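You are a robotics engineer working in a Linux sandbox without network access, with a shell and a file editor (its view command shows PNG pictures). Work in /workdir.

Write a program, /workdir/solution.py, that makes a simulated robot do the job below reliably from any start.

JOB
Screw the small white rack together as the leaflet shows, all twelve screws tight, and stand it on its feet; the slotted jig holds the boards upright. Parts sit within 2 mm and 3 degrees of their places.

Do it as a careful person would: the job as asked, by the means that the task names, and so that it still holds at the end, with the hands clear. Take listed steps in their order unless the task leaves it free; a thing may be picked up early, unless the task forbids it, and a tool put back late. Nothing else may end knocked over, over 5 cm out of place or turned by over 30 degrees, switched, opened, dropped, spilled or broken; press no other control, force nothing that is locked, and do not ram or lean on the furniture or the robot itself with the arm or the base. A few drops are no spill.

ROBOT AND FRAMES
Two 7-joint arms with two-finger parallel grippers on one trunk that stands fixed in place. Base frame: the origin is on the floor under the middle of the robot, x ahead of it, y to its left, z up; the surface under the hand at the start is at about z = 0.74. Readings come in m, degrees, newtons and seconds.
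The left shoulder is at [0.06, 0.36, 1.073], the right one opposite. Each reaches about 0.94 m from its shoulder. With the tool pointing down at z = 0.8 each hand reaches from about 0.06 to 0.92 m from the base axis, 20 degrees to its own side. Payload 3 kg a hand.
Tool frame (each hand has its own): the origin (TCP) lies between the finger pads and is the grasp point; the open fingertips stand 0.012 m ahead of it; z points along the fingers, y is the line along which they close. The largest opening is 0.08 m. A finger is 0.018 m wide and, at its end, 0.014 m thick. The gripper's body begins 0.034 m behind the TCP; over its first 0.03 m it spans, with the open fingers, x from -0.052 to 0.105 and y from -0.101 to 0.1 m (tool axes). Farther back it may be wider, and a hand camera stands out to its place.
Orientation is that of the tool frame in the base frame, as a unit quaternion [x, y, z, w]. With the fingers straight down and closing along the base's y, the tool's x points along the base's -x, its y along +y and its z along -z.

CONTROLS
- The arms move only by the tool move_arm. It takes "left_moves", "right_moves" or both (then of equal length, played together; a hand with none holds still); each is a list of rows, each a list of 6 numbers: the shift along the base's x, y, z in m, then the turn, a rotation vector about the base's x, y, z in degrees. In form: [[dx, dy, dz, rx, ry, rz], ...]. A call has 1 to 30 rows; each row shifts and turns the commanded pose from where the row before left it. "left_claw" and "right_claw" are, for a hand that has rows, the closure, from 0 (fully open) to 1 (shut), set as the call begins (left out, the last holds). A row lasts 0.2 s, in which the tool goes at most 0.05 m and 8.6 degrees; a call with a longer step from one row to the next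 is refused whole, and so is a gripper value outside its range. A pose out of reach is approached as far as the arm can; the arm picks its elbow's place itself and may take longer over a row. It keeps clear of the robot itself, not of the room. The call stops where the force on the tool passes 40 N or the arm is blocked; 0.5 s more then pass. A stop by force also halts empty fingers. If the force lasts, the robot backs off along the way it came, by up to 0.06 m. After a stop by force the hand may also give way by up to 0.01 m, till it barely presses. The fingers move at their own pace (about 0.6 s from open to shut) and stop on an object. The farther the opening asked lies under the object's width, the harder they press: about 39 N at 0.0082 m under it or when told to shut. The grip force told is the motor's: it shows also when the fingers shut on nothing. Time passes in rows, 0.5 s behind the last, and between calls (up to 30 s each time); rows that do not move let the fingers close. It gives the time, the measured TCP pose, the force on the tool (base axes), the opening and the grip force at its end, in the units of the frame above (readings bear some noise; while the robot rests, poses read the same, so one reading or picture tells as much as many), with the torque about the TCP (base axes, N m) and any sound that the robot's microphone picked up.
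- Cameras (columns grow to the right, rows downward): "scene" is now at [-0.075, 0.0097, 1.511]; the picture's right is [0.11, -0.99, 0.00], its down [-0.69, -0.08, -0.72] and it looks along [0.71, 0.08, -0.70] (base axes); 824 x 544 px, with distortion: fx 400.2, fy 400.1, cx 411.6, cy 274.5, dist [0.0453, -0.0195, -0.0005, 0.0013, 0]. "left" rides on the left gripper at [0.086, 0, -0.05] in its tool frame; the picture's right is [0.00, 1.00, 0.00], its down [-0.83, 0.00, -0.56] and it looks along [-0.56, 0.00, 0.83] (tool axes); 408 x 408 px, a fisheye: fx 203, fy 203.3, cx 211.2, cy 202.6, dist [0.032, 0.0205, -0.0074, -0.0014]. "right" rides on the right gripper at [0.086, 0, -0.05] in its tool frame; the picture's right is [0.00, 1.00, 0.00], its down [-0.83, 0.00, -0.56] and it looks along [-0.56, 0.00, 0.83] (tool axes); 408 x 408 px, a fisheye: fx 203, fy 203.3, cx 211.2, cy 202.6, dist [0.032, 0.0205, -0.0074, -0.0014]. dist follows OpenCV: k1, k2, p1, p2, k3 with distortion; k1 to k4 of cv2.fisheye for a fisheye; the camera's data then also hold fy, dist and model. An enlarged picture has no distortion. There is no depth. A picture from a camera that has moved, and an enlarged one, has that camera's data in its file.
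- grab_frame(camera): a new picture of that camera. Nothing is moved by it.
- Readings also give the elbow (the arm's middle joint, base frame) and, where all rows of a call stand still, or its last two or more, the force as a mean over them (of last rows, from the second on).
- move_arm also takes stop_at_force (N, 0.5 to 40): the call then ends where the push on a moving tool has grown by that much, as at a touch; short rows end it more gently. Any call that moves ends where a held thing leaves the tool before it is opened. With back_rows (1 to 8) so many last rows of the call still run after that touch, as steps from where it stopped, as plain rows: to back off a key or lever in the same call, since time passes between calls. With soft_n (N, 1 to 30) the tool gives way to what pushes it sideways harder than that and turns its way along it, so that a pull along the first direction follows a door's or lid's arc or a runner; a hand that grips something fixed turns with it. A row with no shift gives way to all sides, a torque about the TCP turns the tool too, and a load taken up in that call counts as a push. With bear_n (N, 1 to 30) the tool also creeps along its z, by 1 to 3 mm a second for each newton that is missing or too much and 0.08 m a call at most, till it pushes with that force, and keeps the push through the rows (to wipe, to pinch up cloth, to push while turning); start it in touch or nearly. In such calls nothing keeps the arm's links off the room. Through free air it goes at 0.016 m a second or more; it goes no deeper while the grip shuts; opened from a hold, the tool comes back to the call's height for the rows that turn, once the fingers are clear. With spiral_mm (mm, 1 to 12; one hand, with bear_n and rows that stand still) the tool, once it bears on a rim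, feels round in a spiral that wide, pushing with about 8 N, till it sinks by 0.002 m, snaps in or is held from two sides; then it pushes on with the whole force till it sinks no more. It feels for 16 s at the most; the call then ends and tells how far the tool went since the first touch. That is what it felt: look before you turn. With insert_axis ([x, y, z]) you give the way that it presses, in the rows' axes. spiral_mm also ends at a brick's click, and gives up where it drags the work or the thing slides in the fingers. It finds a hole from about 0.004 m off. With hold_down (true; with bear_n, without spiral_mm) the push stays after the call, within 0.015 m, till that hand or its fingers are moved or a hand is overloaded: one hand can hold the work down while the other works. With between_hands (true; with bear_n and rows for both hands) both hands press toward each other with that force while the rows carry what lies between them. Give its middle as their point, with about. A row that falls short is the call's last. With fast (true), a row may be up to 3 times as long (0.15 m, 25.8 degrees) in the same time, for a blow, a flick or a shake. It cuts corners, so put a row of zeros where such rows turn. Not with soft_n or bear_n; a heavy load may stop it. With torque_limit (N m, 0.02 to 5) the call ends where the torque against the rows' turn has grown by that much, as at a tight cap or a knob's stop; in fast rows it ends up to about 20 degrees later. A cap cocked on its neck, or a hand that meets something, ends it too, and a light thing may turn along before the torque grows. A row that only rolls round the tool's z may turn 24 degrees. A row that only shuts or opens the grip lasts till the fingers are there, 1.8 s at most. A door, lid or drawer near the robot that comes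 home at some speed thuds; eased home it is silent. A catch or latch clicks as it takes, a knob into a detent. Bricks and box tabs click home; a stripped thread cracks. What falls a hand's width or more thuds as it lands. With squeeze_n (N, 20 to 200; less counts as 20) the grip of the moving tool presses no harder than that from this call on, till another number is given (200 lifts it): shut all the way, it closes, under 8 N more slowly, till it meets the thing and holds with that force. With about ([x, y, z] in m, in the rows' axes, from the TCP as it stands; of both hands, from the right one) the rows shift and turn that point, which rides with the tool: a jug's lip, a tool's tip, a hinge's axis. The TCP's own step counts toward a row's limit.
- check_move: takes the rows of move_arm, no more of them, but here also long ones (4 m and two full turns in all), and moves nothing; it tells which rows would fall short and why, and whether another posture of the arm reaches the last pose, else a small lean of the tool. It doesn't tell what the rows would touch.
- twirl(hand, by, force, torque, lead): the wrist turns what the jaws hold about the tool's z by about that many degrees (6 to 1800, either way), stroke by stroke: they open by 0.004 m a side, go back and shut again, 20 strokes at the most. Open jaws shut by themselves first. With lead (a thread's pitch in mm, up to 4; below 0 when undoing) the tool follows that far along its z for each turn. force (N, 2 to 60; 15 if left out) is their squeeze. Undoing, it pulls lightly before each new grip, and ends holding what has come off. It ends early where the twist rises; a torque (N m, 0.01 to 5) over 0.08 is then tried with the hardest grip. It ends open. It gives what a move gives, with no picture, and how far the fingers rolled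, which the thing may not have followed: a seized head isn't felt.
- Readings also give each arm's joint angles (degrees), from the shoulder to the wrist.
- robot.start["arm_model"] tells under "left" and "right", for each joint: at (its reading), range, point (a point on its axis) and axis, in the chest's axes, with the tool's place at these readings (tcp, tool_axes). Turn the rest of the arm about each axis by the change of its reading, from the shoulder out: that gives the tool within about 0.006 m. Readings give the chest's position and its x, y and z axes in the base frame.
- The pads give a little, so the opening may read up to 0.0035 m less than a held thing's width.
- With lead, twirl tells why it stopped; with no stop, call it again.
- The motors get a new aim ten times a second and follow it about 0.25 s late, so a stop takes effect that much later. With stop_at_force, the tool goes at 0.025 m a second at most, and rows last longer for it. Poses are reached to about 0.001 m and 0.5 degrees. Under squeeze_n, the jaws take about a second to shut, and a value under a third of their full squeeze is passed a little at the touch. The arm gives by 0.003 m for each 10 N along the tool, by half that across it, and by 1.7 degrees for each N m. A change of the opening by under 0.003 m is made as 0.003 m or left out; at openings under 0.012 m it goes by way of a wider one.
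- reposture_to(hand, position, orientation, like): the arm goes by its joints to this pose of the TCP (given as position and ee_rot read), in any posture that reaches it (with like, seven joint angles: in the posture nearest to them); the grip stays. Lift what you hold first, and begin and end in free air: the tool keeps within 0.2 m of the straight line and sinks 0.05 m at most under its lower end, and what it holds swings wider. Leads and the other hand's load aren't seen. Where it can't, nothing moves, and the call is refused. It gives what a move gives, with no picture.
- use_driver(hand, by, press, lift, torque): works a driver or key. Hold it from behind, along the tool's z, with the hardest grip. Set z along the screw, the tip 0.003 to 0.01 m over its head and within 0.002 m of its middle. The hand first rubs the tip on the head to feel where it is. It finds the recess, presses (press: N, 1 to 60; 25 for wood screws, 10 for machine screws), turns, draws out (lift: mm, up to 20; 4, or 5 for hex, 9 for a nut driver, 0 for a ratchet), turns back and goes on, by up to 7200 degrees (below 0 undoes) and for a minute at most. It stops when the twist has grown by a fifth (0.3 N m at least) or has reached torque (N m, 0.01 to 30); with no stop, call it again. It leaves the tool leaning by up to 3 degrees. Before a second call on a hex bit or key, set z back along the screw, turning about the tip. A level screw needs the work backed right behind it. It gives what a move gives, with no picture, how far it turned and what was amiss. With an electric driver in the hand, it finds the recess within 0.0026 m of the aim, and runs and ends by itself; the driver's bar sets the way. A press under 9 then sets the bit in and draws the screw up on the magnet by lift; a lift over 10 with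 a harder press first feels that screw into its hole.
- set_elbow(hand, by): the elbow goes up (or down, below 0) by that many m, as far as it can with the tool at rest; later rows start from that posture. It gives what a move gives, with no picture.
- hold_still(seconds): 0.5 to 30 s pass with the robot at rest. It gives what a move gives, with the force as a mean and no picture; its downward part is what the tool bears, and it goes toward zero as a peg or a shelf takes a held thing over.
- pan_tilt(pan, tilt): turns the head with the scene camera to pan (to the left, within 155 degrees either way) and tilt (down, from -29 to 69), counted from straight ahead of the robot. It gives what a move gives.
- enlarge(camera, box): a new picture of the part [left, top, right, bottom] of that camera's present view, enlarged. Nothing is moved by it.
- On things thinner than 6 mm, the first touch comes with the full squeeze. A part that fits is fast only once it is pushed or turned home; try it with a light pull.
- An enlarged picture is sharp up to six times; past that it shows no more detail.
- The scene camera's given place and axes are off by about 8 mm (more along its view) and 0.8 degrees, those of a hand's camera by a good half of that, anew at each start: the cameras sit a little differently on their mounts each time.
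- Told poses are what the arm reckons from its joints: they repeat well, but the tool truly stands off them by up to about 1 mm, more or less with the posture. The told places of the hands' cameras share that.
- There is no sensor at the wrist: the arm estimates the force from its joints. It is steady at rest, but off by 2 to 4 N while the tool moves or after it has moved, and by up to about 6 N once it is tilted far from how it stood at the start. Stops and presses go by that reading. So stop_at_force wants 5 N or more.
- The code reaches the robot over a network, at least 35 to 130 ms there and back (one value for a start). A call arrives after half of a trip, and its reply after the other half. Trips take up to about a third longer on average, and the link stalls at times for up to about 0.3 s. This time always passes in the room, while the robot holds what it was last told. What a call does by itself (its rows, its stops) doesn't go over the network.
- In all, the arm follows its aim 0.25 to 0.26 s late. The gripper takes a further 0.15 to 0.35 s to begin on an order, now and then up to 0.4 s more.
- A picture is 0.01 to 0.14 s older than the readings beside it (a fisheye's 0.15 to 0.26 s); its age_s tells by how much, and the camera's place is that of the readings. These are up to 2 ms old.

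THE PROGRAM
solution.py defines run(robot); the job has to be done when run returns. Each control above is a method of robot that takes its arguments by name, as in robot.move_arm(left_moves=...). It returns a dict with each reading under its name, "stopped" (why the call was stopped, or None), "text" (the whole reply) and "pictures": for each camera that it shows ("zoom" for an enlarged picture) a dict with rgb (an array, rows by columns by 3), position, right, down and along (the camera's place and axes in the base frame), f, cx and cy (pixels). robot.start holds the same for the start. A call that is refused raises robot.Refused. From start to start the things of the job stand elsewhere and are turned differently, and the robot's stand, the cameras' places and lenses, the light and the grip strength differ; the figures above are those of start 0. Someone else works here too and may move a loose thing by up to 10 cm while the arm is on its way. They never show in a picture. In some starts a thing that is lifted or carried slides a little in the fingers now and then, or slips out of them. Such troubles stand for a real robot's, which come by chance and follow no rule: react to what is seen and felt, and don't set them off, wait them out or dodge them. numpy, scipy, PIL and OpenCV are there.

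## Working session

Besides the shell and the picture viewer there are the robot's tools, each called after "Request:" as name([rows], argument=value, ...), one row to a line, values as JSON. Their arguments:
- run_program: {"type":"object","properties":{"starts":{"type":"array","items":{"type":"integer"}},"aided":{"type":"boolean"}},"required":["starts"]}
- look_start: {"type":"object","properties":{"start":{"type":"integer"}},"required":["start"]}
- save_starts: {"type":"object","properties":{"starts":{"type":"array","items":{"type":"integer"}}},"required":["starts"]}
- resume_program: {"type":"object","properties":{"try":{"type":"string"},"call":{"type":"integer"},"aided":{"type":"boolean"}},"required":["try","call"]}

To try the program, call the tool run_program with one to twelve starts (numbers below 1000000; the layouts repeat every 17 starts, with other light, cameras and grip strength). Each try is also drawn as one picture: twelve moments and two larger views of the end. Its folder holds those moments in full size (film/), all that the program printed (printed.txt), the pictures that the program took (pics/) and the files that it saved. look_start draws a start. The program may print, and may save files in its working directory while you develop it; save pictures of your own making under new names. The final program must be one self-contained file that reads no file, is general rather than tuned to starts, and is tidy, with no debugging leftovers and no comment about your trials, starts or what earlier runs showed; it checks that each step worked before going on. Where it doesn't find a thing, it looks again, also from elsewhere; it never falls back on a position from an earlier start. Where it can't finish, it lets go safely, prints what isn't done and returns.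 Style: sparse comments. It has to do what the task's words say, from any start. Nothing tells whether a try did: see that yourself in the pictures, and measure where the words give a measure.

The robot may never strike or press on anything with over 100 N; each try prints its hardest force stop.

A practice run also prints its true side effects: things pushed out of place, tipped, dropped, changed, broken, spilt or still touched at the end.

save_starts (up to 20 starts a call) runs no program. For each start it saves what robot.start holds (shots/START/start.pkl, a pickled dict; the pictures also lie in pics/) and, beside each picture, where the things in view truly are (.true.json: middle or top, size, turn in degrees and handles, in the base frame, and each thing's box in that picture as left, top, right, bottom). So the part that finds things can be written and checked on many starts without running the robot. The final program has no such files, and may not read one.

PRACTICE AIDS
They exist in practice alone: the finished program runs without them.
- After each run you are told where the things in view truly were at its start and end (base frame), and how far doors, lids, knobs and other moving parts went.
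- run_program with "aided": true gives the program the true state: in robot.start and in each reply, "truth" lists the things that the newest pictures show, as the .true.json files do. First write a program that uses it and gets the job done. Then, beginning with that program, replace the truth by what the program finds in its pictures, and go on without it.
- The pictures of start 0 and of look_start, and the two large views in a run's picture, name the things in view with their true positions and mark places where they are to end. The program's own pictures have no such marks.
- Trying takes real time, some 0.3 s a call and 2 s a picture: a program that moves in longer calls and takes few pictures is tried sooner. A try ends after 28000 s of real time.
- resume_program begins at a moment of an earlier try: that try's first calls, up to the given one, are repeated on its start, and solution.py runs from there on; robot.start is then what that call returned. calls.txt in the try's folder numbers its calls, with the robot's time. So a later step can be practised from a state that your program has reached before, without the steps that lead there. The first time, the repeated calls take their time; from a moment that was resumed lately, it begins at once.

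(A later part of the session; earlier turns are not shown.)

```bash
cd /workdir && awk '/STEP 10/,0' runs/042_start27/notes.txt | head -22 | cut -c1-150; sed -n '850,866p' runs/042_start27/calls.txt | tr '\n' ' '; echo; grep -B4 -A3 "fell short" runs/042_start27/notes.txt | cut -c1-130 | head -20;  echo; awk '/STEP 4/,0' runs/042_start24/notes.txt | head -12 | cut -c1-130; awk '/STEP 11/,0' runs/042_start20/notes.txt | head -8 | cut -c1-150; grep -B8 -A1 "slipped" runs/042_start27/notes.txt | cut -c1-150
```

```text
1234.2 #836 STEP 10 lay the second frame on the boards cpu 112 wall 20:46:13
1242.8 #840 edges boards False 92 0.39 [0.6149 0.0234 0.9245] [ -0.    -0.   -90.09]
1242.8 #840 holes boards 6 1.0 [0.6147 0.0227 0.9245] [ -0.   -0.  -90.4]
1242.8 #840 edges boards True 105 0.44 [ 0.6148 -0.0763  0.9245] [  0.     0.   -89.38]
1242.8 #840 holes boards 4 1.0 [ 0.614  -0.0771  0.9245] [ -0.   -0.  -90.3]
1244.9 #842 edges boards False 74 0.32 [ 0.617  -0.0765  0.9245] [  0.     0.   -88.87]
1244.9 #842 holes boards 8 1.0 [ 0.6143 -0.0772  0.9245] [ -0.    -0.   -90.07]
1244.9 #845 edges boards False 100 0.38 [ 0.6151 -0.0769  0.9245] [ -0.    -0.   -90.01]
1244.9 #845 holes boards 10 0.83 [ 0.6146 -0.077   0.9245] [ -0.    -0.   -90.13]
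1244.9 #845 holes at [ 0.0616  0.0922  0.1117 -0.2948 -0.0327  0.033   0.0517 -0.1691 -0.      0.     -2.2481  0.6271]
1247.6 #849 aim (np.float64(1.0), 6) [-0.3543  0.4213  0.    ] -0.006111455723200265
1251.1 #851 holes second frame 12 1.0 [0.6955 0.2634 0.7724] [-0.12  0.03 -3.57]
1254.8 #855 holes second frame 12 1.0 [0.6944 0.2638 0.7723] [-0.1  -0.23 -3.51]
1264.4 #863 holes second frame 6 1.0 [ 0.6117 -0.0769  0.9554] [ -1.98  -1.81 -90.15]
1277.0 #875 holes second frame 0 0.0 [ 0.6146 -0.077   0.9385] [ -0.    -0.   -90.13]
1277.0 #875 holes second frame 2 1.0 [ 0.6768 -0.047   0.9385] [  0.     0.   -86.87]
1278.8 #877 holes second frame 0 0.0 [ 0.6146 -0.077   0.9385] [ -0.    -0.   -90.13]
1285.0 #881 holes second frame 2 1.0 [ 0.6863 -0.088   0.9385] [  0.     0.   -82.09]
1285.0 #881 holes second frame 0 0.0 [ 0.5566 -0.001   0.9385] [  0.     0.   -85.13]
1290.3 #883 holes second frame 0 0.0 [ 0.6146 -0.077   0.9385] [ -0.    -0.   -90.13]
1295.0 #886 holes second frame 3 0.75 [ 0.679  -0.1002  0.9385] [  0.     0.   -78.79]
1295.0 #886 holes second frame 0 0.0 [ 0.5566 -0.003   0.9385] [  0.     0.   -85.13]
850 1251.1 s move_arm 851 1251.2 s enlarge 852 1254.8 s move_arm 853 1255.0 s enlarge 854 1255.1 s enlarge 855 1255.3 s enlarge 856 1256.5 s move_arm 857 1257.7 s move_arm 858 1259.0 s move_arm 859 1260.2 s move_arm 860 1264.4 s move_arm 861 1264.5 s enlarge 862 1264.7 s enlarge 863 1264.8 s enlarge 864 1266.6 s move_arm 865 1266.8 s enlarge 866 1268.0 s move_arm 
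 537.8 #365 edges jig True 111 0.58 [0.6256 0.0011 0.7805] [0.   0.   3.75]
 537.8 #367 edges board True 132 0.64 [0.6262 0.0015 0.8743] [ 125.17    4.22 -125.48]
 542.7 #372 left [ 0.0006 -0.0007  0.0265]
 561.7 #373 spiral [-0.0016 -0.001  -0.0009]
 563.8 #374 the left arm fell short by 27 mm, 1 degrees; trying again
 570.0 #378 edges board True 68 0.44 [0.624  0.0017 0.8346] [ 126.45    4.42 -124.91]
 575.3 #381 edges board True 84 0.7 [0.6241 0.0004 0.8319] [ 126.48    4.49 -124.94]
 583.3 #389 edges jig True 128 0.66 [0.6251 0.0009 0.7805] [0.   0.   4.22]
--
 616.2 #413 edges jig True 78 0.82 [ 0.6275 -0.0002  0.7805] [0.   0.   4.49]
 616.2 #415 edges board True 107 0.51 [0.6169 0.1008 0.8734] [ 125.32    4.93 -125.09]
 619.7 #419 left [ 0.0002 -0.0009  0.0279]
 638.8 #420 spiral [ 0.0027 -0.0013  0.    ]
 640.5 #421 the left arm fell short by 28 mm, 1 degrees; trying again
 646.8 #425 edges board True 98 0.64 [0.6223 0.1001 0.8336] [ 125.75    4.15 -124.99]
 652.4 #428 edges board True 100 0.83 [0.6224 0.0989 0.8314] [ 125.71    4.06 -124.95]
 661.3 #436 edges jig True 78 0.84 [ 0.6291 -0.0001  0.7805] [0.   0.   4.37]

 325.4 #222 STEP 4 fetch the jig cpu 48 wall 20:18:13
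 330.5 #224 edges jig False 0 0.0 [0.89   0.006  0.7803] [0. 0. 1.]
 330.5 #224 edges jig False 0 0.0 [0.888  0.006  0.7803] [0. 0. 0.]
 332.0 #226 edges jig False 0 0.0 [0.89   0.006  0.7803] [0. 0. 1.]
 336.8 #229 edges jig True 283 0.63 [0.8894 0.0061 0.7803] [0.   0.   0.81]
 342.2 #231 edges jig False 0 0.0 [0.8894 0.0061 0.7803] [0.   0.   0.81]
 346.8 #234 edges jig True 260 0.58 [0.8895 0.0061 0.7803] [0.   0.   0.81]
 346.8 #234 cannot find the jig again; trying again
 352.2 #236 edges jig False 0 0.0 [0.8895 0.0061 0.7803] [0.   0.   0.81]
 352.2 #236 edges jig False 0 0.0 [0.8895 0.0061 0.7803] [0.   0.   1.81]
 353.7 #238 edges jig False 0 0.0 [0.8895 0.0061 0.7803] [0.   0.   0.81]
 358.3 #241 edges jig True 288 0.64 [0.8895 0.0059 0.7803] [0.  0.  0.8]
1124.0 #842 STEP 11 screw that down cpu 133 wall 20:45:30
1128.3 #844 pinch [[1.0, -0.0, 8.0], [-29.0, -0.0, 10.0]] 128
1133.2 #846 spot 1.0 [ 0.1595 -1.7502  0.    ] 1
1137.5 #850 down [-0.2616  0.6849 -0.1461]
1139.9 #852 width 0.0068
1151.3 #856 no clear way for the right hand; trying again
1151.3 #856 no clear way for the right hand; trying again
1151.3 #856 no clear way for the right hand; trying again
 864.1 #592 width 0.0067
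 879.3 #600 shifts [-0.6678 -1.0637 -1.6845 -0.2211 -0.0906  0.0808]
 879.3 #600 in hand 0.71 [-0.1152 -0.0171 -0.4589] [-3.8951  1.5248  0.0658]
 884.3 #605 in 13.339753027204694 0.013
 888.4 #608 pinch [[1.0, -0.0, 8.0], [-29.0, -0.0, 10.0]] 82
 892.2 #610 spot 0.93 [0.3053 0.4455 0.    ] 0
 897.2 #614 down [ 0.6239  0.386  -1.2238]
 899.8 #616 width 0.0064
 915.1 #622 the screw slipped from the right hand; trying again
 922.6 #637 edges holder True 1692 0.63 [ 0.7301 -0.301   0.7394] [0.   0.   0.05]
```

```bash
cd /workdir; wc -l src/*.py; cat src/a_geometry.py src/b_arm.py
```

```text
   196 src/a_geometry.py
   232 src/b_arm.py
    56 src/c_view.py
   124 src/d_shapes.py
   195 src/e_find.py
   111 src/e_screws.py
   214 src/f_bench.py
   150 src/g_stock.py
   179 src/h_parts.py
   378 src/i_screws.py
   181 src/j_driving.py
   131 src/k_rack.py
  2147 total
"""Assemble the desk rack: boards into the jig, frames on top, twelve screws, then stand it up."""
import contextlib
import itertools

import cv2
import numpy as np
from scipy.optimize import least_squares
from scipy.spatial.transform import Rotation

X, Y, Z = np.eye(3)


class Trouble(Exception):
    """A step did not work out."""


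class Bump(Trouble):
    """A move was stopped or fell short."""


class Lost(Trouble):
    """The held thing left the fingers."""


# ---------------------------------------------------------------- geometry

def unit(v):
    v = np.asarray(v, float)
    return v / np.linalg.norm(v, axis=-1, keepdims=True)


def wrap(degrees, period=360):
    return (degrees + period / 2) % period - period / 2


def whole_steps(values, step):
    return np.round(values / step - 0.05 * np.sign(values)) * step


def spin(degrees):
    return Rotation.from_rotvec(np.asarray(degrees, float), degrees=True).as_matrix()


def spin_of(matrix):
    return Rotation.from_matrix(matrix).as_rotvec(degrees=True)


def spin_between(a, b):
    axis = np.cross(unit(a), unit(b))
    sine = np.linalg.norm(axis)
    return spin(axis / max(sine, 1e-12) * np.degrees(np.arctan2(sine, unit(a) @ unit(b))))


def heading(v):
    return np.degrees(np.arctan2(v[1], v[0]))


def level(yaw):
    return np.array([np.cos(np.radians(yaw)), np.sin(np.radians(yaw)), 0.0])


def attitude(yaw=0, tilt=0, roll=0):
    """Fingers down, pitched toward the heading; with roll 0 the camera is on the near side."""
    return spin(Z * yaw) @ spin(-Y * tilt) @ np.diag([-1.0, 1, -1]) @ spin(Z * roll)


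class Pose:
    def __init__(self, p=(0, 0, 0), R=None):
        self.p = np.array(p, float)
        self.R = np.eye(3) if R is None else np.array(R, float)

    @staticmethod
    def flat(x, y, z, yaw):
        return Pose((x, y, z), spin(Z * yaw))

    @staticmethod
    def holding(local, place, R):
        """The pose with axes R that has its point `local` at `place`."""
        return Pose(np.asarray(place) - R @ np.asarray(local), R)

    def __call__(self, points):
        return self.p + np.asarray(points, float) @ self.R.T

    def __matmul__(self, other):
        return Pose(self(other.p), self.R @ other.R)

    def __add__(self, shift):
        return Pose(self.p + shift, self.R)

    def __sub__(self, shift):
        return Pose(self.p - shift, self.R)

    @property
    def yaw(self):
        return heading(self.R[:, 0])

    def local(self, points):
        return (np.asarray(points, float) - self.p) @ self.R

    def inverse(self):
        return Pose(-self.p @ self.R, self.R.T)

    def at_height(self, z):
        return Pose((self.p[0], self.p[1], z), self.R)

    def turned(self, R, about=None):
        about = self.p if about is None else about
        return Pose(about + R @ (self.p - about), R @ self.R)

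    def nudged(self, six):
        """Shifted (m) and turned (degrees) in its own axes."""
        return self @ Pose(six[:3], spin(six[3:]))

    def apart(self, other):
        return np.linalg.norm(other.p - self.p), np.linalg.norm(spin_of(other.R @ self.R.T))

    def toward(self, other, step, turn, about=(0, 0, 0)):
        """Poses on the way to another; the own point `about` goes straight."""
        start, end, twist = self(about), other(about), spin_of(other.R @ self.R.T)
        angle = np.linalg.norm(twist)
        way = np.linalg.norm(end - start) + np.radians(angle) * np.linalg.norm(about)
        count = max(1, int(np.ceil(max(way / step, angle / turn))))
        return [Pose.holding(about, start + (end - start) * k, spin(twist * k) @ self.R)
                for k in np.arange(1, count + 1) / count]


class Boxes:
    """Oriented boxes: middles, axes and half sizes."""

    def __init__(self, *spans):
        spans = np.array(spans, float).reshape(-1, 3, 2)
        self.c, self.h = spans.mean(2), np.ptp(spans, axis=2) / 2
        self.R = np.tile(np.eye(3), (len(spans), 1, 1))

    @staticmethod
    def of(c, R, h):
        boxes = Boxes()
        boxes.c, boxes.R, boxes.h = c, R, h
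        return boxes

    def __add__(self, other):
        return Boxes.of(*(np.concatenate([getattr(self, k), getattr(other, k)]) for k in 'cRh'))

    def at(self, pose):
        return Boxes.of(pose(self.c), pose.R @ self.R, self.h)

    def grown(self, margin):
        return Boxes.of(self.c, self.R, self.h + margin)

    def near(self, point, distance):
        outside = np.maximum(abs(np.einsum('bki,bk->bi', self.R, point - self.c)) - self.h, 0)
        keep = np.linalg.norm(outside, axis=1) < distance
        return Boxes.of(self.c[keep], self.R[keep], self.h[keep])

    def corners(self):
        signs = np.array(list(itertools.product((-1, 1), repeat=3)))
        return (self.c[:, None] + np.einsum('bij,bkj->bki', self.R, self.h[:, None] * signs)).reshape(-1, 3)

    def gap(self, other):
        """A lower bound of the distance to the other boxes, by separating axes."""
        if not len(self.c) or not len(other.c):
            return 1.0
        C = np.einsum('aki,bkj->abij', self.R, other.R)
        t = np.einsum('aki,abk->abi', self.R, other.c[None] - self.c[:, None])
        A, ha, hb = abs(C), self.h[:, None], other.h[None]
        gaps = np.maximum((abs(t) - ha - (A * hb[:, :, None]).sum(3)).max(2),
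                          (abs((C * t[..., None]).sum(2)) - hb - (A * ha[..., None]).sum(2)).max(2))
        a, b = np.nonzero(gaps < 0.03)
        if len(a):
            C, A, t, ha, hb = C[a, b], A[a, b], t[a, b, :, None], self.h[a, :, None], other.h[b, None]
            i, j = [1, 2, 0], [2, 0, 1]
            cross = (abs(t[:, j] * C[:, i] - t[:, i] * C[:, j]) - ha[:, i] * A[:, j] - ha[:, j] * A[:, i]
                     - hb[..., i] * A[..., j] - hb[..., j] * A[..., i])
            sine = np.sqrt(np.maximum(1 - C * C, 0))
            cross = np.where(sine > 0.02, cross / np.maximum(sine, 0.02), -1)
            gaps[a, b] = np.maximum(gaps[a, b], cross.max((1, 2)))
        return gaps.min()

    def edges(self):
        """Each edge as its two ends and the outward normals of its two faces."""
        found = []
        for c, R, h in zip(self.c, self.R, self.h):
            for axis, s, t in itertools.product(range(3), (-1, 1), (-1, 1)):
                i, j = (axis + 1) % 3, (axis + 2) % 3
                middle = c + s * h[i] * R[:, i] + t * h[j] * R[:, j]
                found.append([middle - h[axis] * R[:, axis], middle + h[axis] * R[:, axis], s * R[:, i], t * R[:, j]])
        return np.array(found)

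    def hide(self, eye, points):
        """Which of the points lie behind a box, seen from the eye."""
        start = np.einsum('bki,bk->bi', self.R, eye - self.c)[None]
        way = np.einsum('bki,nk->nbi', self.R, points - eye)
        way = np.where(abs(way) < 1e-9, 1e-9, way)
        near, far = (-self.h + 3e-4 - start) / way, (self.h - 3e-4 - start) / way
        enter, leave = np.minimum(near, far).max(2), np.maximum(near, far).min(2)
        return ((enter < leave) & (enter < 1) & (leave > 0)).any(1)


# ---------------------------------------------------------------- the arms

JOINT_RANGE = np.array([[-164, 164], [-99, 99], [-164, 164], [38, 174], [-164, 164], [-33, 179], [-209, 119.0]])
UPPER_ARM, FOREARM, WRIST = np.array([[0.0825, 0, 0.316], [-0.0825, 0, 0.384], [-0.088, 0, 0.207]])
FINGERTIP = 0.012
OPEN = 0.08
CAMERA = Pose((0.0863, 0, -0.0506), spin(-Y * 34.24) @ spin(Z * 90))
HAND = Boxes([(-0.022, 0.022), (-0.104, 0.104), (-0.07, -0.034)],
             [(-0.029, 0.029), (-0.104, 0.104), (-0.15, -0.07)],
             [(-0.053, -0.02), (-0.018, 0.018), (-0.084, -0.044)],
             [(0.02, 0.085), (-0.009, 0.009), (-0.1, -0.068)],
             [(-0.046, 0.046), (-0.046, 0.046), (-0.3, -0.11)]
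             ) + Boxes([(-0.0135, 0.0135), (-0.0135, 0.0135), (-0.026, 0.0)]).at(CAMERA)
FINGER = Boxes([(-0.009, 0.009), (0, 0.0148), (-0.006, FINGERTIP)],
               [(-0.01, 0.01), (0, 0.02), (-0.016, -0.006)],
               [(-0.0105, 0.0105), (0, 0.026), (-0.034, -0.016)])


def fingers(width):
    middles = FINGER.c + Y * width / 2
    return Boxes.of(middles, FINGER.R, FINGER.h) + Boxes.of(middles * [1, -1, 1], FINGER.R, FINGER.h)


def reach_down(R):
    """How far the fingers reach below the TCP in this attitude."""
    return -fingers(0).at(Pose(R=R)).corners()[:, 2].min()


def turn_z(angle):
    c, s, zero = np.cos(angle), np.sin(angle), np.zeros_like(angle)
    return np.stack([c, -s, zero, s, c, zero, zero, zero, zero + 1], -1).reshape(np.shape(angle) + (3, 3))


def turn_y(angle):
    c, s, zero = np.cos(angle), np.sin(angle), np.zeros_like(angle)
    return np.stack([c, zero, s, zero, zero + 1, zero, -s, zero, c], -1).reshape(np.shape(angle) + (3, 3))


class Linkage:
    """Kinematics of one arm; sign is +1 for the right one."""

    def __init__(self, sign):
        self.sign = sign
        self.shoulder = np.array([0.06, -0.36 * sign, 1.073])

    def frames(self, joints):
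        q, s = np.radians(joints), self.sign
        upper = turn_z(s * q[0]) @ turn_y(q[1]) @ turn_z(s * q[2])
        fore = upper @ turn_y(q[3])
        last = fore @ turn_z(s * q[4]) @ turn_y(q[5])
        elbow = self.shoulder + upper @ UPPER_ARM
        wrist = elbow + fore @ FOREARM
        return (Pose(wrist, fore), Pose(wrist, fore @ turn_z(s * q[4])), Pose(wrist, last),
                Pose(wrist + last @ WRIST, last @ turn_z(s * q[6])))

    def boxes(self, joints):
        fore, tube, last, _ = self.frames(joints)
        side = sorted(self.sign * np.array([-0.06, 0.125]))
        return (Boxes([(-0.06, 0.15), (-0.08, 0.08), (-0.45, -0.22)]).at(fore)
                + Boxes([(-0.058, 0.058), side, (-0.24, 0.055)]).at(tube)
                + Boxes([(-0.09, 0.05), (-0.05, 0.05), (-0.05, 0.055)]).at(last))

    def postures(self, pose, margin=4):
        """All joint sets that reach the pose, one for each step of the last joint."""
        s, q7 = self.sign, np.radians(np.arange(-208, 119, 1.0))
        last = pose.R @ turn_z(-s * q7)
        back = np.einsum('nij,ni->nj', last, self.shoulder - pose.p + last @ WRIST)
        a, b = np.linalg.norm(UPPER_ARM), np.linalg.norm(FOREARM)
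        cosine = ((back * back).sum(1) - a * a - b * b) / (2 * a * b)
        q4 = np.arccos(np.clip(cosine, -1, 1)) + np.arcsin(UPPER_ARM[0] / a) - np.arcsin(FOREARM[0] / b)
        seen = -FOREARM - turn_y(-q4) @ UPPER_ARM
        share = seen[:, 2] / np.hypot(back[:, 0], back[:, 2])
        good = (abs(cosine) < 1) & (abs(share) < 1)
        q7, last, back, q4, seen, share = (v[good] for v in (q7, last, back, q4, seen, share))
        found = []
        for branch in (1, -1):
            q6 = np.arctan2(-back[:, 0], back[:, 2]) + branch * np.arccos(share)
            u = np.einsum('nij,nj->ni', turn_y(q6), back)
            q5 = np.arctan2(seen[:, 1], seen[:, 0]) - np.arctan2(u[:, 1], u[:, 0])
            upper = last @ turn_y(-q6) @ turn_z(-q5) @ turn_y(-q4)
            for e in (1, -1):
                found.append(np.c_[s * np.arctan2(e * upper[:, 1, 2], e * upper[:, 0, 2]),
                                   e * np.arccos(np.clip(upper[:, 2, 2], -1, 1)),
                                   s * np.arctan2(e * upper[:, 2, 1], -e * upper[:, 2, 0]), q4, s * q5, q6, q7])
        joints = np.degrees(np.vstack(found))
        joints[:, :6] = wrap(joints[:, :6])
        return joints[((joints > JOINT_RANGE[:, 0] + margin) & (joints < JOINT_RANGE[:, 1] - margin)).all(1)]

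    def easy(self, pose, margin=4):
        """The posture with the elbow up and the wrist unflipped, or None."""
        joints = self.postures(pose, margin)
        joints = joints[(abs(joints[:, 4]) < 75) & (abs(joints[:, 2]) < 50) & (abs(joints[:, 0]) < 75)]
        return joints[(joints[:, 2] ** 2 + 0.1 * joints[:, 4] ** 2).argmin()] if len(joints) else None

    def roomy(self, pose):
        """Postures far from the joints' limits and from a straight wrist, the best first."""
        joints = self.postures(pose)
        slack = np.minimum(joints - JOINT_RANGE[:, 0], JOINT_RANGE[:, 1] - joints)
        cost = ((np.maximum(30 - slack, 0) ** 2).sum(1) + np.maximum(30 - joints[:, 5], 0) ** 2
                + 0.1 * joints[:, 2] ** 2 + 0.05 * joints[:, 0] ** 2)
        return joints[cost.argsort()]

    def nearest(self, pose, start):
        joints = self.postures(pose, 1)
        return joints[((joints - start) ** 2).sum(1).argmin()] if len(joints) else None


class Arm:
    def __init__(self, bench, side):
        self.bench, self.side = bench, side
        self.links = Linkage(1 if side == 'right' else -1)
        self.mount = CAMERA
        self.held, self.grip, self.held_width = None, Pose(), 0.0
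        self.offset = np.zeros(3)
        self.aim = self.told

    def reading(self, name):
        return self.bench.state[f'{self.side}_{name}']

    @property
    def told(self):
        return Pose(self.offset + self.reading('position'), Rotation.from_quat(self.reading('ee_rot')).as_matrix())

    @property
    def joints(self):
        return np.array(self.reading('joint angles'))

    @property
    def flipped(self):
        return abs(self.joints[4]) > 85 or abs(self.joints[2]) > 60

    @property
    def width(self):
        return self.reading('grip_width')

    @property
    def force(self):
        return np.array(self.reading('ft_force'))

    def hand(self, pose, width=None, load=True):
        load = self.held.shape.solid.at(self.grip) if self.held and load else Boxes()
        return (HAND + fingers(self.width if width is None else width) + load).at(pose)

    def carrying(self, pose):
        """The tool pose that puts the held thing at a pose."""
        return pose @ self.grip.inverse()

    def check_hold(self):
        if self.held:
            self.held.pose = self.told @ self.grip
            if self.width < 0.55 * self.held_width:
                name, self.held = self.held.shape.name, None
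                raise Lost(f'the {name} slipped from the {self.side} hand')

    def take(self, thing, width, slack=0.004, **options):
        """Shut the fingers on a thing that is so wide."""
        self.move(width=0, **options)
        if not width - slack < self.width < width + slack / 2:
            raise Trouble(f'the fingers missed the {thing.shape.name} (opening {self.width * 1000:.1f} mm)')
        self.held, self.grip, self.held_width = thing, self.told.inverse() @ thing.pose, self.width

    def release(self, width):
        self.check_hold()
        self.held = None
        self.move(width=width)

    def body(self):
        return self.hand(self.told) + self.links.boxes(self.joints)

    def move(self, *poses, width=None, step=0.045, turn=8.0, rest=0, about=(0, 0, 0), feel=False, **options):
        """Go through the poses. With `feel`, a stop is told instead of raised."""
        path = [self.aim]
        for pose in poses:
            path += path[-1].toward(pose, step, turn, about)
        rows = [[*map(float, b.p - a.p), *map(float, spin_of(b.R @ a.R.T))] for a, b in zip(path, path[1:])]
        rows += [[0.0] * 6] * max(rest, 0 if rows else 1)
        if width is not None:
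            options[f'{self.side}_claw'] = float(np.clip(1 - width / OPEN, 0, 1))
        for first in range(0, len(rows), 30):
            stopped = self.bench.call('move_arm', **{f'{self.side}_moves': rows[first:first + 30]}, **options)['stopped']
            self.aim = self.told if stopped else path[min(first + 30, len(path) - 1)]
            self.check_hold()
            if stopped:
                if feel:
                    return stopped
                raise Bump(stopped)
        distance, angle = self.aim.apart(self.told)
        if not feel and (distance > 0.012 or angle > 5):
            self.aim = self.told
            raise Bump(f'the {self.side} arm fell short by {distance * 1000:.0f} mm, {angle:.0f} degrees')
        return None

    def settle(self, goal, about=(0, 0, 0), tries=2):
        """Close in on a pose by the steady camera data; the arm goes in steps of 1 mm and half a degree."""
        for _ in range(tries):
            now = self.exact()
            twist = whole_steps(spin_of(goal.R @ now.R.T), 0.5)
            shift = whole_steps(goal(about) - now.turned(spin(twist))(about), 0.001)
            if not twist.any() and not shift.any():
                return
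            self.move(self.aim.turned(spin(twist)) + shift, step=0.01, rest=2)

    def back_off(self, shift, **options):
        """Leave a contact, where the commanded pose has run ahead of the tool."""
        self.move(self.aim + shift, feel=True, **options)
        self.aim = self.told

    def reposture(self, pose, joints):
        reply = self.bench.call('reposture_to', hand=self.side, position=(pose.p - self.offset).tolist(),
                                orientation=Rotation.from_matrix(pose.R).as_quat().tolist(), like=joints.tolist())
        self.aim = self.told
        self.check_hold()
        if reply['stopped']:
            raise Bump(reply['stopped'])

    def look(self, points, pad=8):
        """An enlarged picture of the hand camera that takes in the points."""
        lens = self.bench.lens[self.side]
        local = (self.told @ self.mount).local(np.reshape(points, (-1, 3)))
        radius = np.hypot(local[:, 0], local[:, 1]) + 1e-9
        angle = np.minimum(np.arctan2(radius, local[:, 2]), 1.2)
        angle *= 1 + sum(k * angle ** (2 * n + 2) for n, k in enumerate(lens['dist']))
        pixels = np.array([lens['cx'], lens['cy']]) + lens['f'] * local[:, :2] * (angle / radius)[:, None]
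        view = View(self.bench.enlarge(self.side, pixels, pad), self.mount)
        self.offset += view.tool.p - self.told.p
        return view

    def exact(self):
        """The tool's pose by the camera's data, which are steadier than the readings."""
        return self.look(self.told(Z * FINGERTIP)).tool
```

```bash
cd /workdir; cat src/c_view.py src/d_shapes.py
```

```text
# ---------------------------------------------------------------- pictures

class View:
    """An undistorted picture with its camera's pose."""

    def __init__(self, picture, mount=None):
        self.rgb = np.asarray(picture['rgb'])
        self.f, self.c = picture['f'], np.array([picture['cx'], picture['cy']])
        axes = np.c_[picture['right'], picture['down'], picture['along']]
        self.pose = Pose(picture['position'], Rotation.from_matrix(axes).as_matrix())
        self.tool = self.pose @ CAMERA.inverse()
        if mount is not None:
            self.pose = self.tool @ mount
        self.log = np.log(self.rgb.astype(np.float32) + 12)

    def project(self, points):
        local = self.pose.local(points)
        return self.c + self.f * local[..., :2] / np.maximum(local[..., 2:], 1e-4)

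    def rays(self, pixels):
        flat = (np.asarray(pixels, float) - self.c) / self.f
        return unit(np.concatenate([flat, np.ones_like(flat[..., :1])], -1) @ self.pose.R.T)

    def hit(self, pixels, point, normal=Z):
        """Where the pixels' rays meet a plane."""
        rays = self.rays(pixels)
        return self.pose.p + rays * (((point - self.pose.p) @ normal) / (rays @ normal))[..., None]

    def sees(self, points, border=2):
        pixels = self.project(points)
        return ((pixels > border) & (pixels < np.array(self.rgb.shape[1::-1]) - 1 - border)).all(-1)

    def scale(self, point):
        """Pixels to the metre at a point."""
        return self.f / self.pose.local(point)[..., 2]

    def sample(self, pixels, image=None):
        pixels = np.asarray(pixels, np.float32)
        return cv2.remap(self.log if image is None else image, pixels[..., 0], pixels[..., 1], cv2.INTER_LINEAR,
                         borderMode=cv2.BORDER_REPLICATE)

    def plan(self, points):
        """The picture (log of RGB) at a grid of points, smoothed to suit the grid."""
        rows, columns = points.shape[:2]
        pitch = np.linalg.norm(points[0, 1] - points[0, 0]) * abs(self.scale(points[rows // 2, columns // 2]))
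        image = cv2.GaussianBlur(self.log, (0, 0), min(0.4 * pitch, 5)) if pitch > 1.3 else None
        return self.sample(self.project(points), image)


def grid(pose, half, pitch):
    """Points on the pose's xy plane; rows run along its y, columns along its x."""
    nx, ny = (int(round(h / pitch)) for h in np.broadcast_to(half, 2))
    y, x = np.mgrid[-ny:ny + 1, -nx:nx + 1] * pitch
    return pose(np.dstack([x, y, np.zeros_like(x)]))


# ---------------------------------------------------------------- the things

THICK = 0.014
BOARD_LENGTH, BOARD_WIDTH = 0.17, 0.095
PITCH = 0.1
JIG_HEIGHT, SLOT_DEPTH = 0.04, 0.032
CLEATS = 0.018
PLATE, BLOCK, STAND = 0.008, 0.028, 0.07
DRIVER_HOLE = np.array([0.093, 0.045, PLATE])
HAND_DRIVER = Boxes([(0.075, 0.112), (-0.063, -0.027), (STAND, 0.2)])
SCREW_LENGTH, HEAD_RADIUS, SHANK_RADIUS = 0.03, 0.00385, 0.00175
COUNTERSINK, PILOT = 0.0042, 0.0015
HOLES = np.array([(u, v, 0) for u in (-PITCH, 0, PITCH) for v in (-0.028, 0.028)])


def loop(corners, z=0.0, closed=True):
    """Edges on an upward face, in the form of Boxes.edges."""
    corners = [np.array([*c, z]) for c in corners]
    return np.array([[a, b, Z, Z] for a, b in zip(corners, corners[1:] + corners[:closed])])


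def line(a, b):
    return loop([a, b], closed=False)


def rectangle(x, y, z=0.0):
    return loop([(x[0], y[0]), (x[1], y[0]), (x[1], y[1]), (x[0], y[1])], z)


class Shape:
    """solid: for clearance; outline and stripes (light or dark): to search by; edges and holes: to measure by."""

    def __init__(self, name, solid, outline=np.zeros((0, 4, 3)), edges=None, stripes=None, holes=(), radius=0.0):
        self.name, self.solid, self.outline, self.edges = name, solid, outline, edges
        self.holes, self.radius = np.reshape(holes, (-1, 3)), radius
        self.cues = [('edge', outline[:, :2])] + [(kind, lines[:, :2]) for kind, lines in (stripes or {}).items()]
        if len(holes):
            self.cues.append(('spot', np.stack([self.holes, self.holes + X * 1e-3], 1)))


class Thing:
    def __init__(self, shape, pose):
        self.shape, self.pose = shape, pose

    @property
    def solid(self):
        return self.shape.solid.at(self.pose)

    def corners(self, margin=0.01):
        return self.solid.grown(margin).corners()


def frame_shape(name, hand):
    """Origin on the outer face over the middle rung, x toward the top; the round corner is at y of sign `hand`."""
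    def rail(inset):
        side, top, radius = 0.0625 - inset, 0.175 - inset, 0.05 - inset
        arc = [(0.125 + radius * np.sin(a), hand * (0.0125 + radius * np.cos(a))) for a in np.linspace(0, np.pi / 2, 7)]
        return loop([(-0.132, hand * side), *arc, (top, -hand * side), (-0.132, -hand * side)], closed=False)

    rungs = [line((u + side, -0.0485), (u + side, 0.0485)) for u in (-PITCH, 0, PITCH) for side in (-0.008, 0.008)]
    outline = np.vstack([rail(0), rail(THICK), *rungs])
    depth = (-THICK, 0)
    solid = Boxes([(-0.135, 0.175), (0.0485, 0.0625), depth], [(-0.135, 0.175), (-0.0625, -0.0485), depth],
                  [(0.135, 0.175), (-0.0625, 0.0625), depth],
                  *([(u - 0.008, u + 0.008), (-0.0485, 0.0485), depth] for u in (-PITCH, 0, PITCH)))
    return Shape(name, solid, outline, outline, {'light': rail(THICK / 2)}, HOLES, COUNTERSINK)


def board_shape(name, places):
    """Boards on their long edge, origin in the middle, x along them."""
    length, top = (-BOARD_LENGTH / 2, BOARD_LENGTH / 2), BOARD_WIDTH / 2
    across = [(y - THICK / 2, y + THICK / 2) for y in places]
    solid = Boxes(*([length, y, (-top, top)] for y in across))
    tops = np.vstack([loop([(length[0], y), (length[1], y)], top, False) for y in places])
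    return Shape(name, solid, np.vstack([rectangle(length, y, top) for y in across]), solid.edges(), {'light': tops})


def shelves_shape():
    """The standing boards in the axes of a frame on them, origin in the middle of their upper ends."""
    across, wide = [(u - THICK / 2, u + THICK / 2) for u in (-PITCH, 0, PITCH)], (-BOARD_WIDTH / 2, BOARD_WIDTH / 2)
    edges = Boxes(*([u, wide, (-0.08, 0)] for u in across)).edges()
    shape = Shape('boards', Boxes(*([u, wide, (-BOARD_LENGTH, 0)] for u in across)),
                  np.vstack([rectangle(u, wide) for u in across]), edges[edges[:, :2, 2].max(1) > -0.01])
    shape.holes, shape.radius = HOLES, PILOT
    return shape


def jig_shape():
    """Origin in the middle of the top, slots along x."""
    solid = Boxes([(-0.06, 0.06), (-0.135, 0.135), (-JIG_HEIGHT, 0)])
    slots = np.vstack([rectangle((-0.049, 0.049), (y - 0.0085, y + 0.0085)) for y in (-PITCH, 0, PITCH)])
    shade = np.vstack([line((-0.045, y), (0.045, y)) for y in (-PITCH, 0, PITCH)])
    return Shape('jig', solid, np.vstack([rectangle((-0.06, 0.06), (-0.135, 0.135)), slots]),
                 np.vstack([solid.edges(), slots]), {'dark': shade})


def holder_shape():
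    """Origin on the table under the middle, x toward the drivers."""
    block, stand = [(-0.1375, -0.0025), (-0.09, 0.09)], [(0.061, 0.125), (-0.08, 0.08)]
    solid = Boxes([(-0.145, 0.145), (-0.09, 0.09), (0, PLATE)], [*block, (PLATE, BLOCK)], [*stand, (PLATE, STAND)])
    holes = [(-0.07 + 0.045 * i, 0.045 * j, BLOCK) for i in (-1, 0, 1) for j in (-1.5, -0.5, 0.5, 1.5)]
    around = np.array([-0.005, 0.005])
    return Shape('holder', solid, np.vstack([rectangle(*block, BLOCK), rectangle(*stand, STAND)]), solid.edges(),
                 {'orange': rectangle(DRIVER_HOLE[0] + around, DRIVER_HOLE[1] + around, 0.17)}, holes, 0.00225)


def driver_shape():
    """The electric driver, origin at the tip of its bit, z toward the handle."""
    body = Boxes([(-0.021, 0.021), (-0.021, 0.021), (0.112, 0.22)])
    solid = body + Boxes([(-0.017, 0.017), (-0.017, 0.017), (0.084, 0.112)], [(-0.028, 0.028), (-0.005, 0.005), (0.096, 0.108)],
                         [(-0.004, 0.004), (-0.004, 0.004), (0, 0.084)])
    return Shape('driver', solid, rectangle((-0.021, 0.021), (-0.021, 0.021), 0.22), body.edges(),
                 {'orange': rectangle((-0.012, 0.012), (-0.012, 0.012), 0.22)})


FRAMES = frame_shape('first frame', -1), frame_shape('second frame', 1)
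BOARD, BOARDS = board_shape('board', [0]), board_shape('boards', [-0.05, 0, 0.05])
SHELVES, JIG, HOLDER, DRIVER = shelves_shape(), jig_shape(), holder_shape(), driver_shape()
SCREW = Shape('screw', Boxes([(-HEAD_RADIUS, HEAD_RADIUS)] * 2 + [(-0.003, 0)],
                             [(-SHANK_RADIUS, SHANK_RADIUS)] * 2 + [(-SCREW_LENGTH, -0.003)]))
LADDER = Shape('frame', Boxes(), FRAMES[0].outline[abs(FRAMES[0].outline[:, :2, 0]).max(1) < 0.135], None,
               {'light': np.vstack([line((-0.13, v), (0.13, v)) for v in (-0.0555, 0.0555)])}, HOLES)
```

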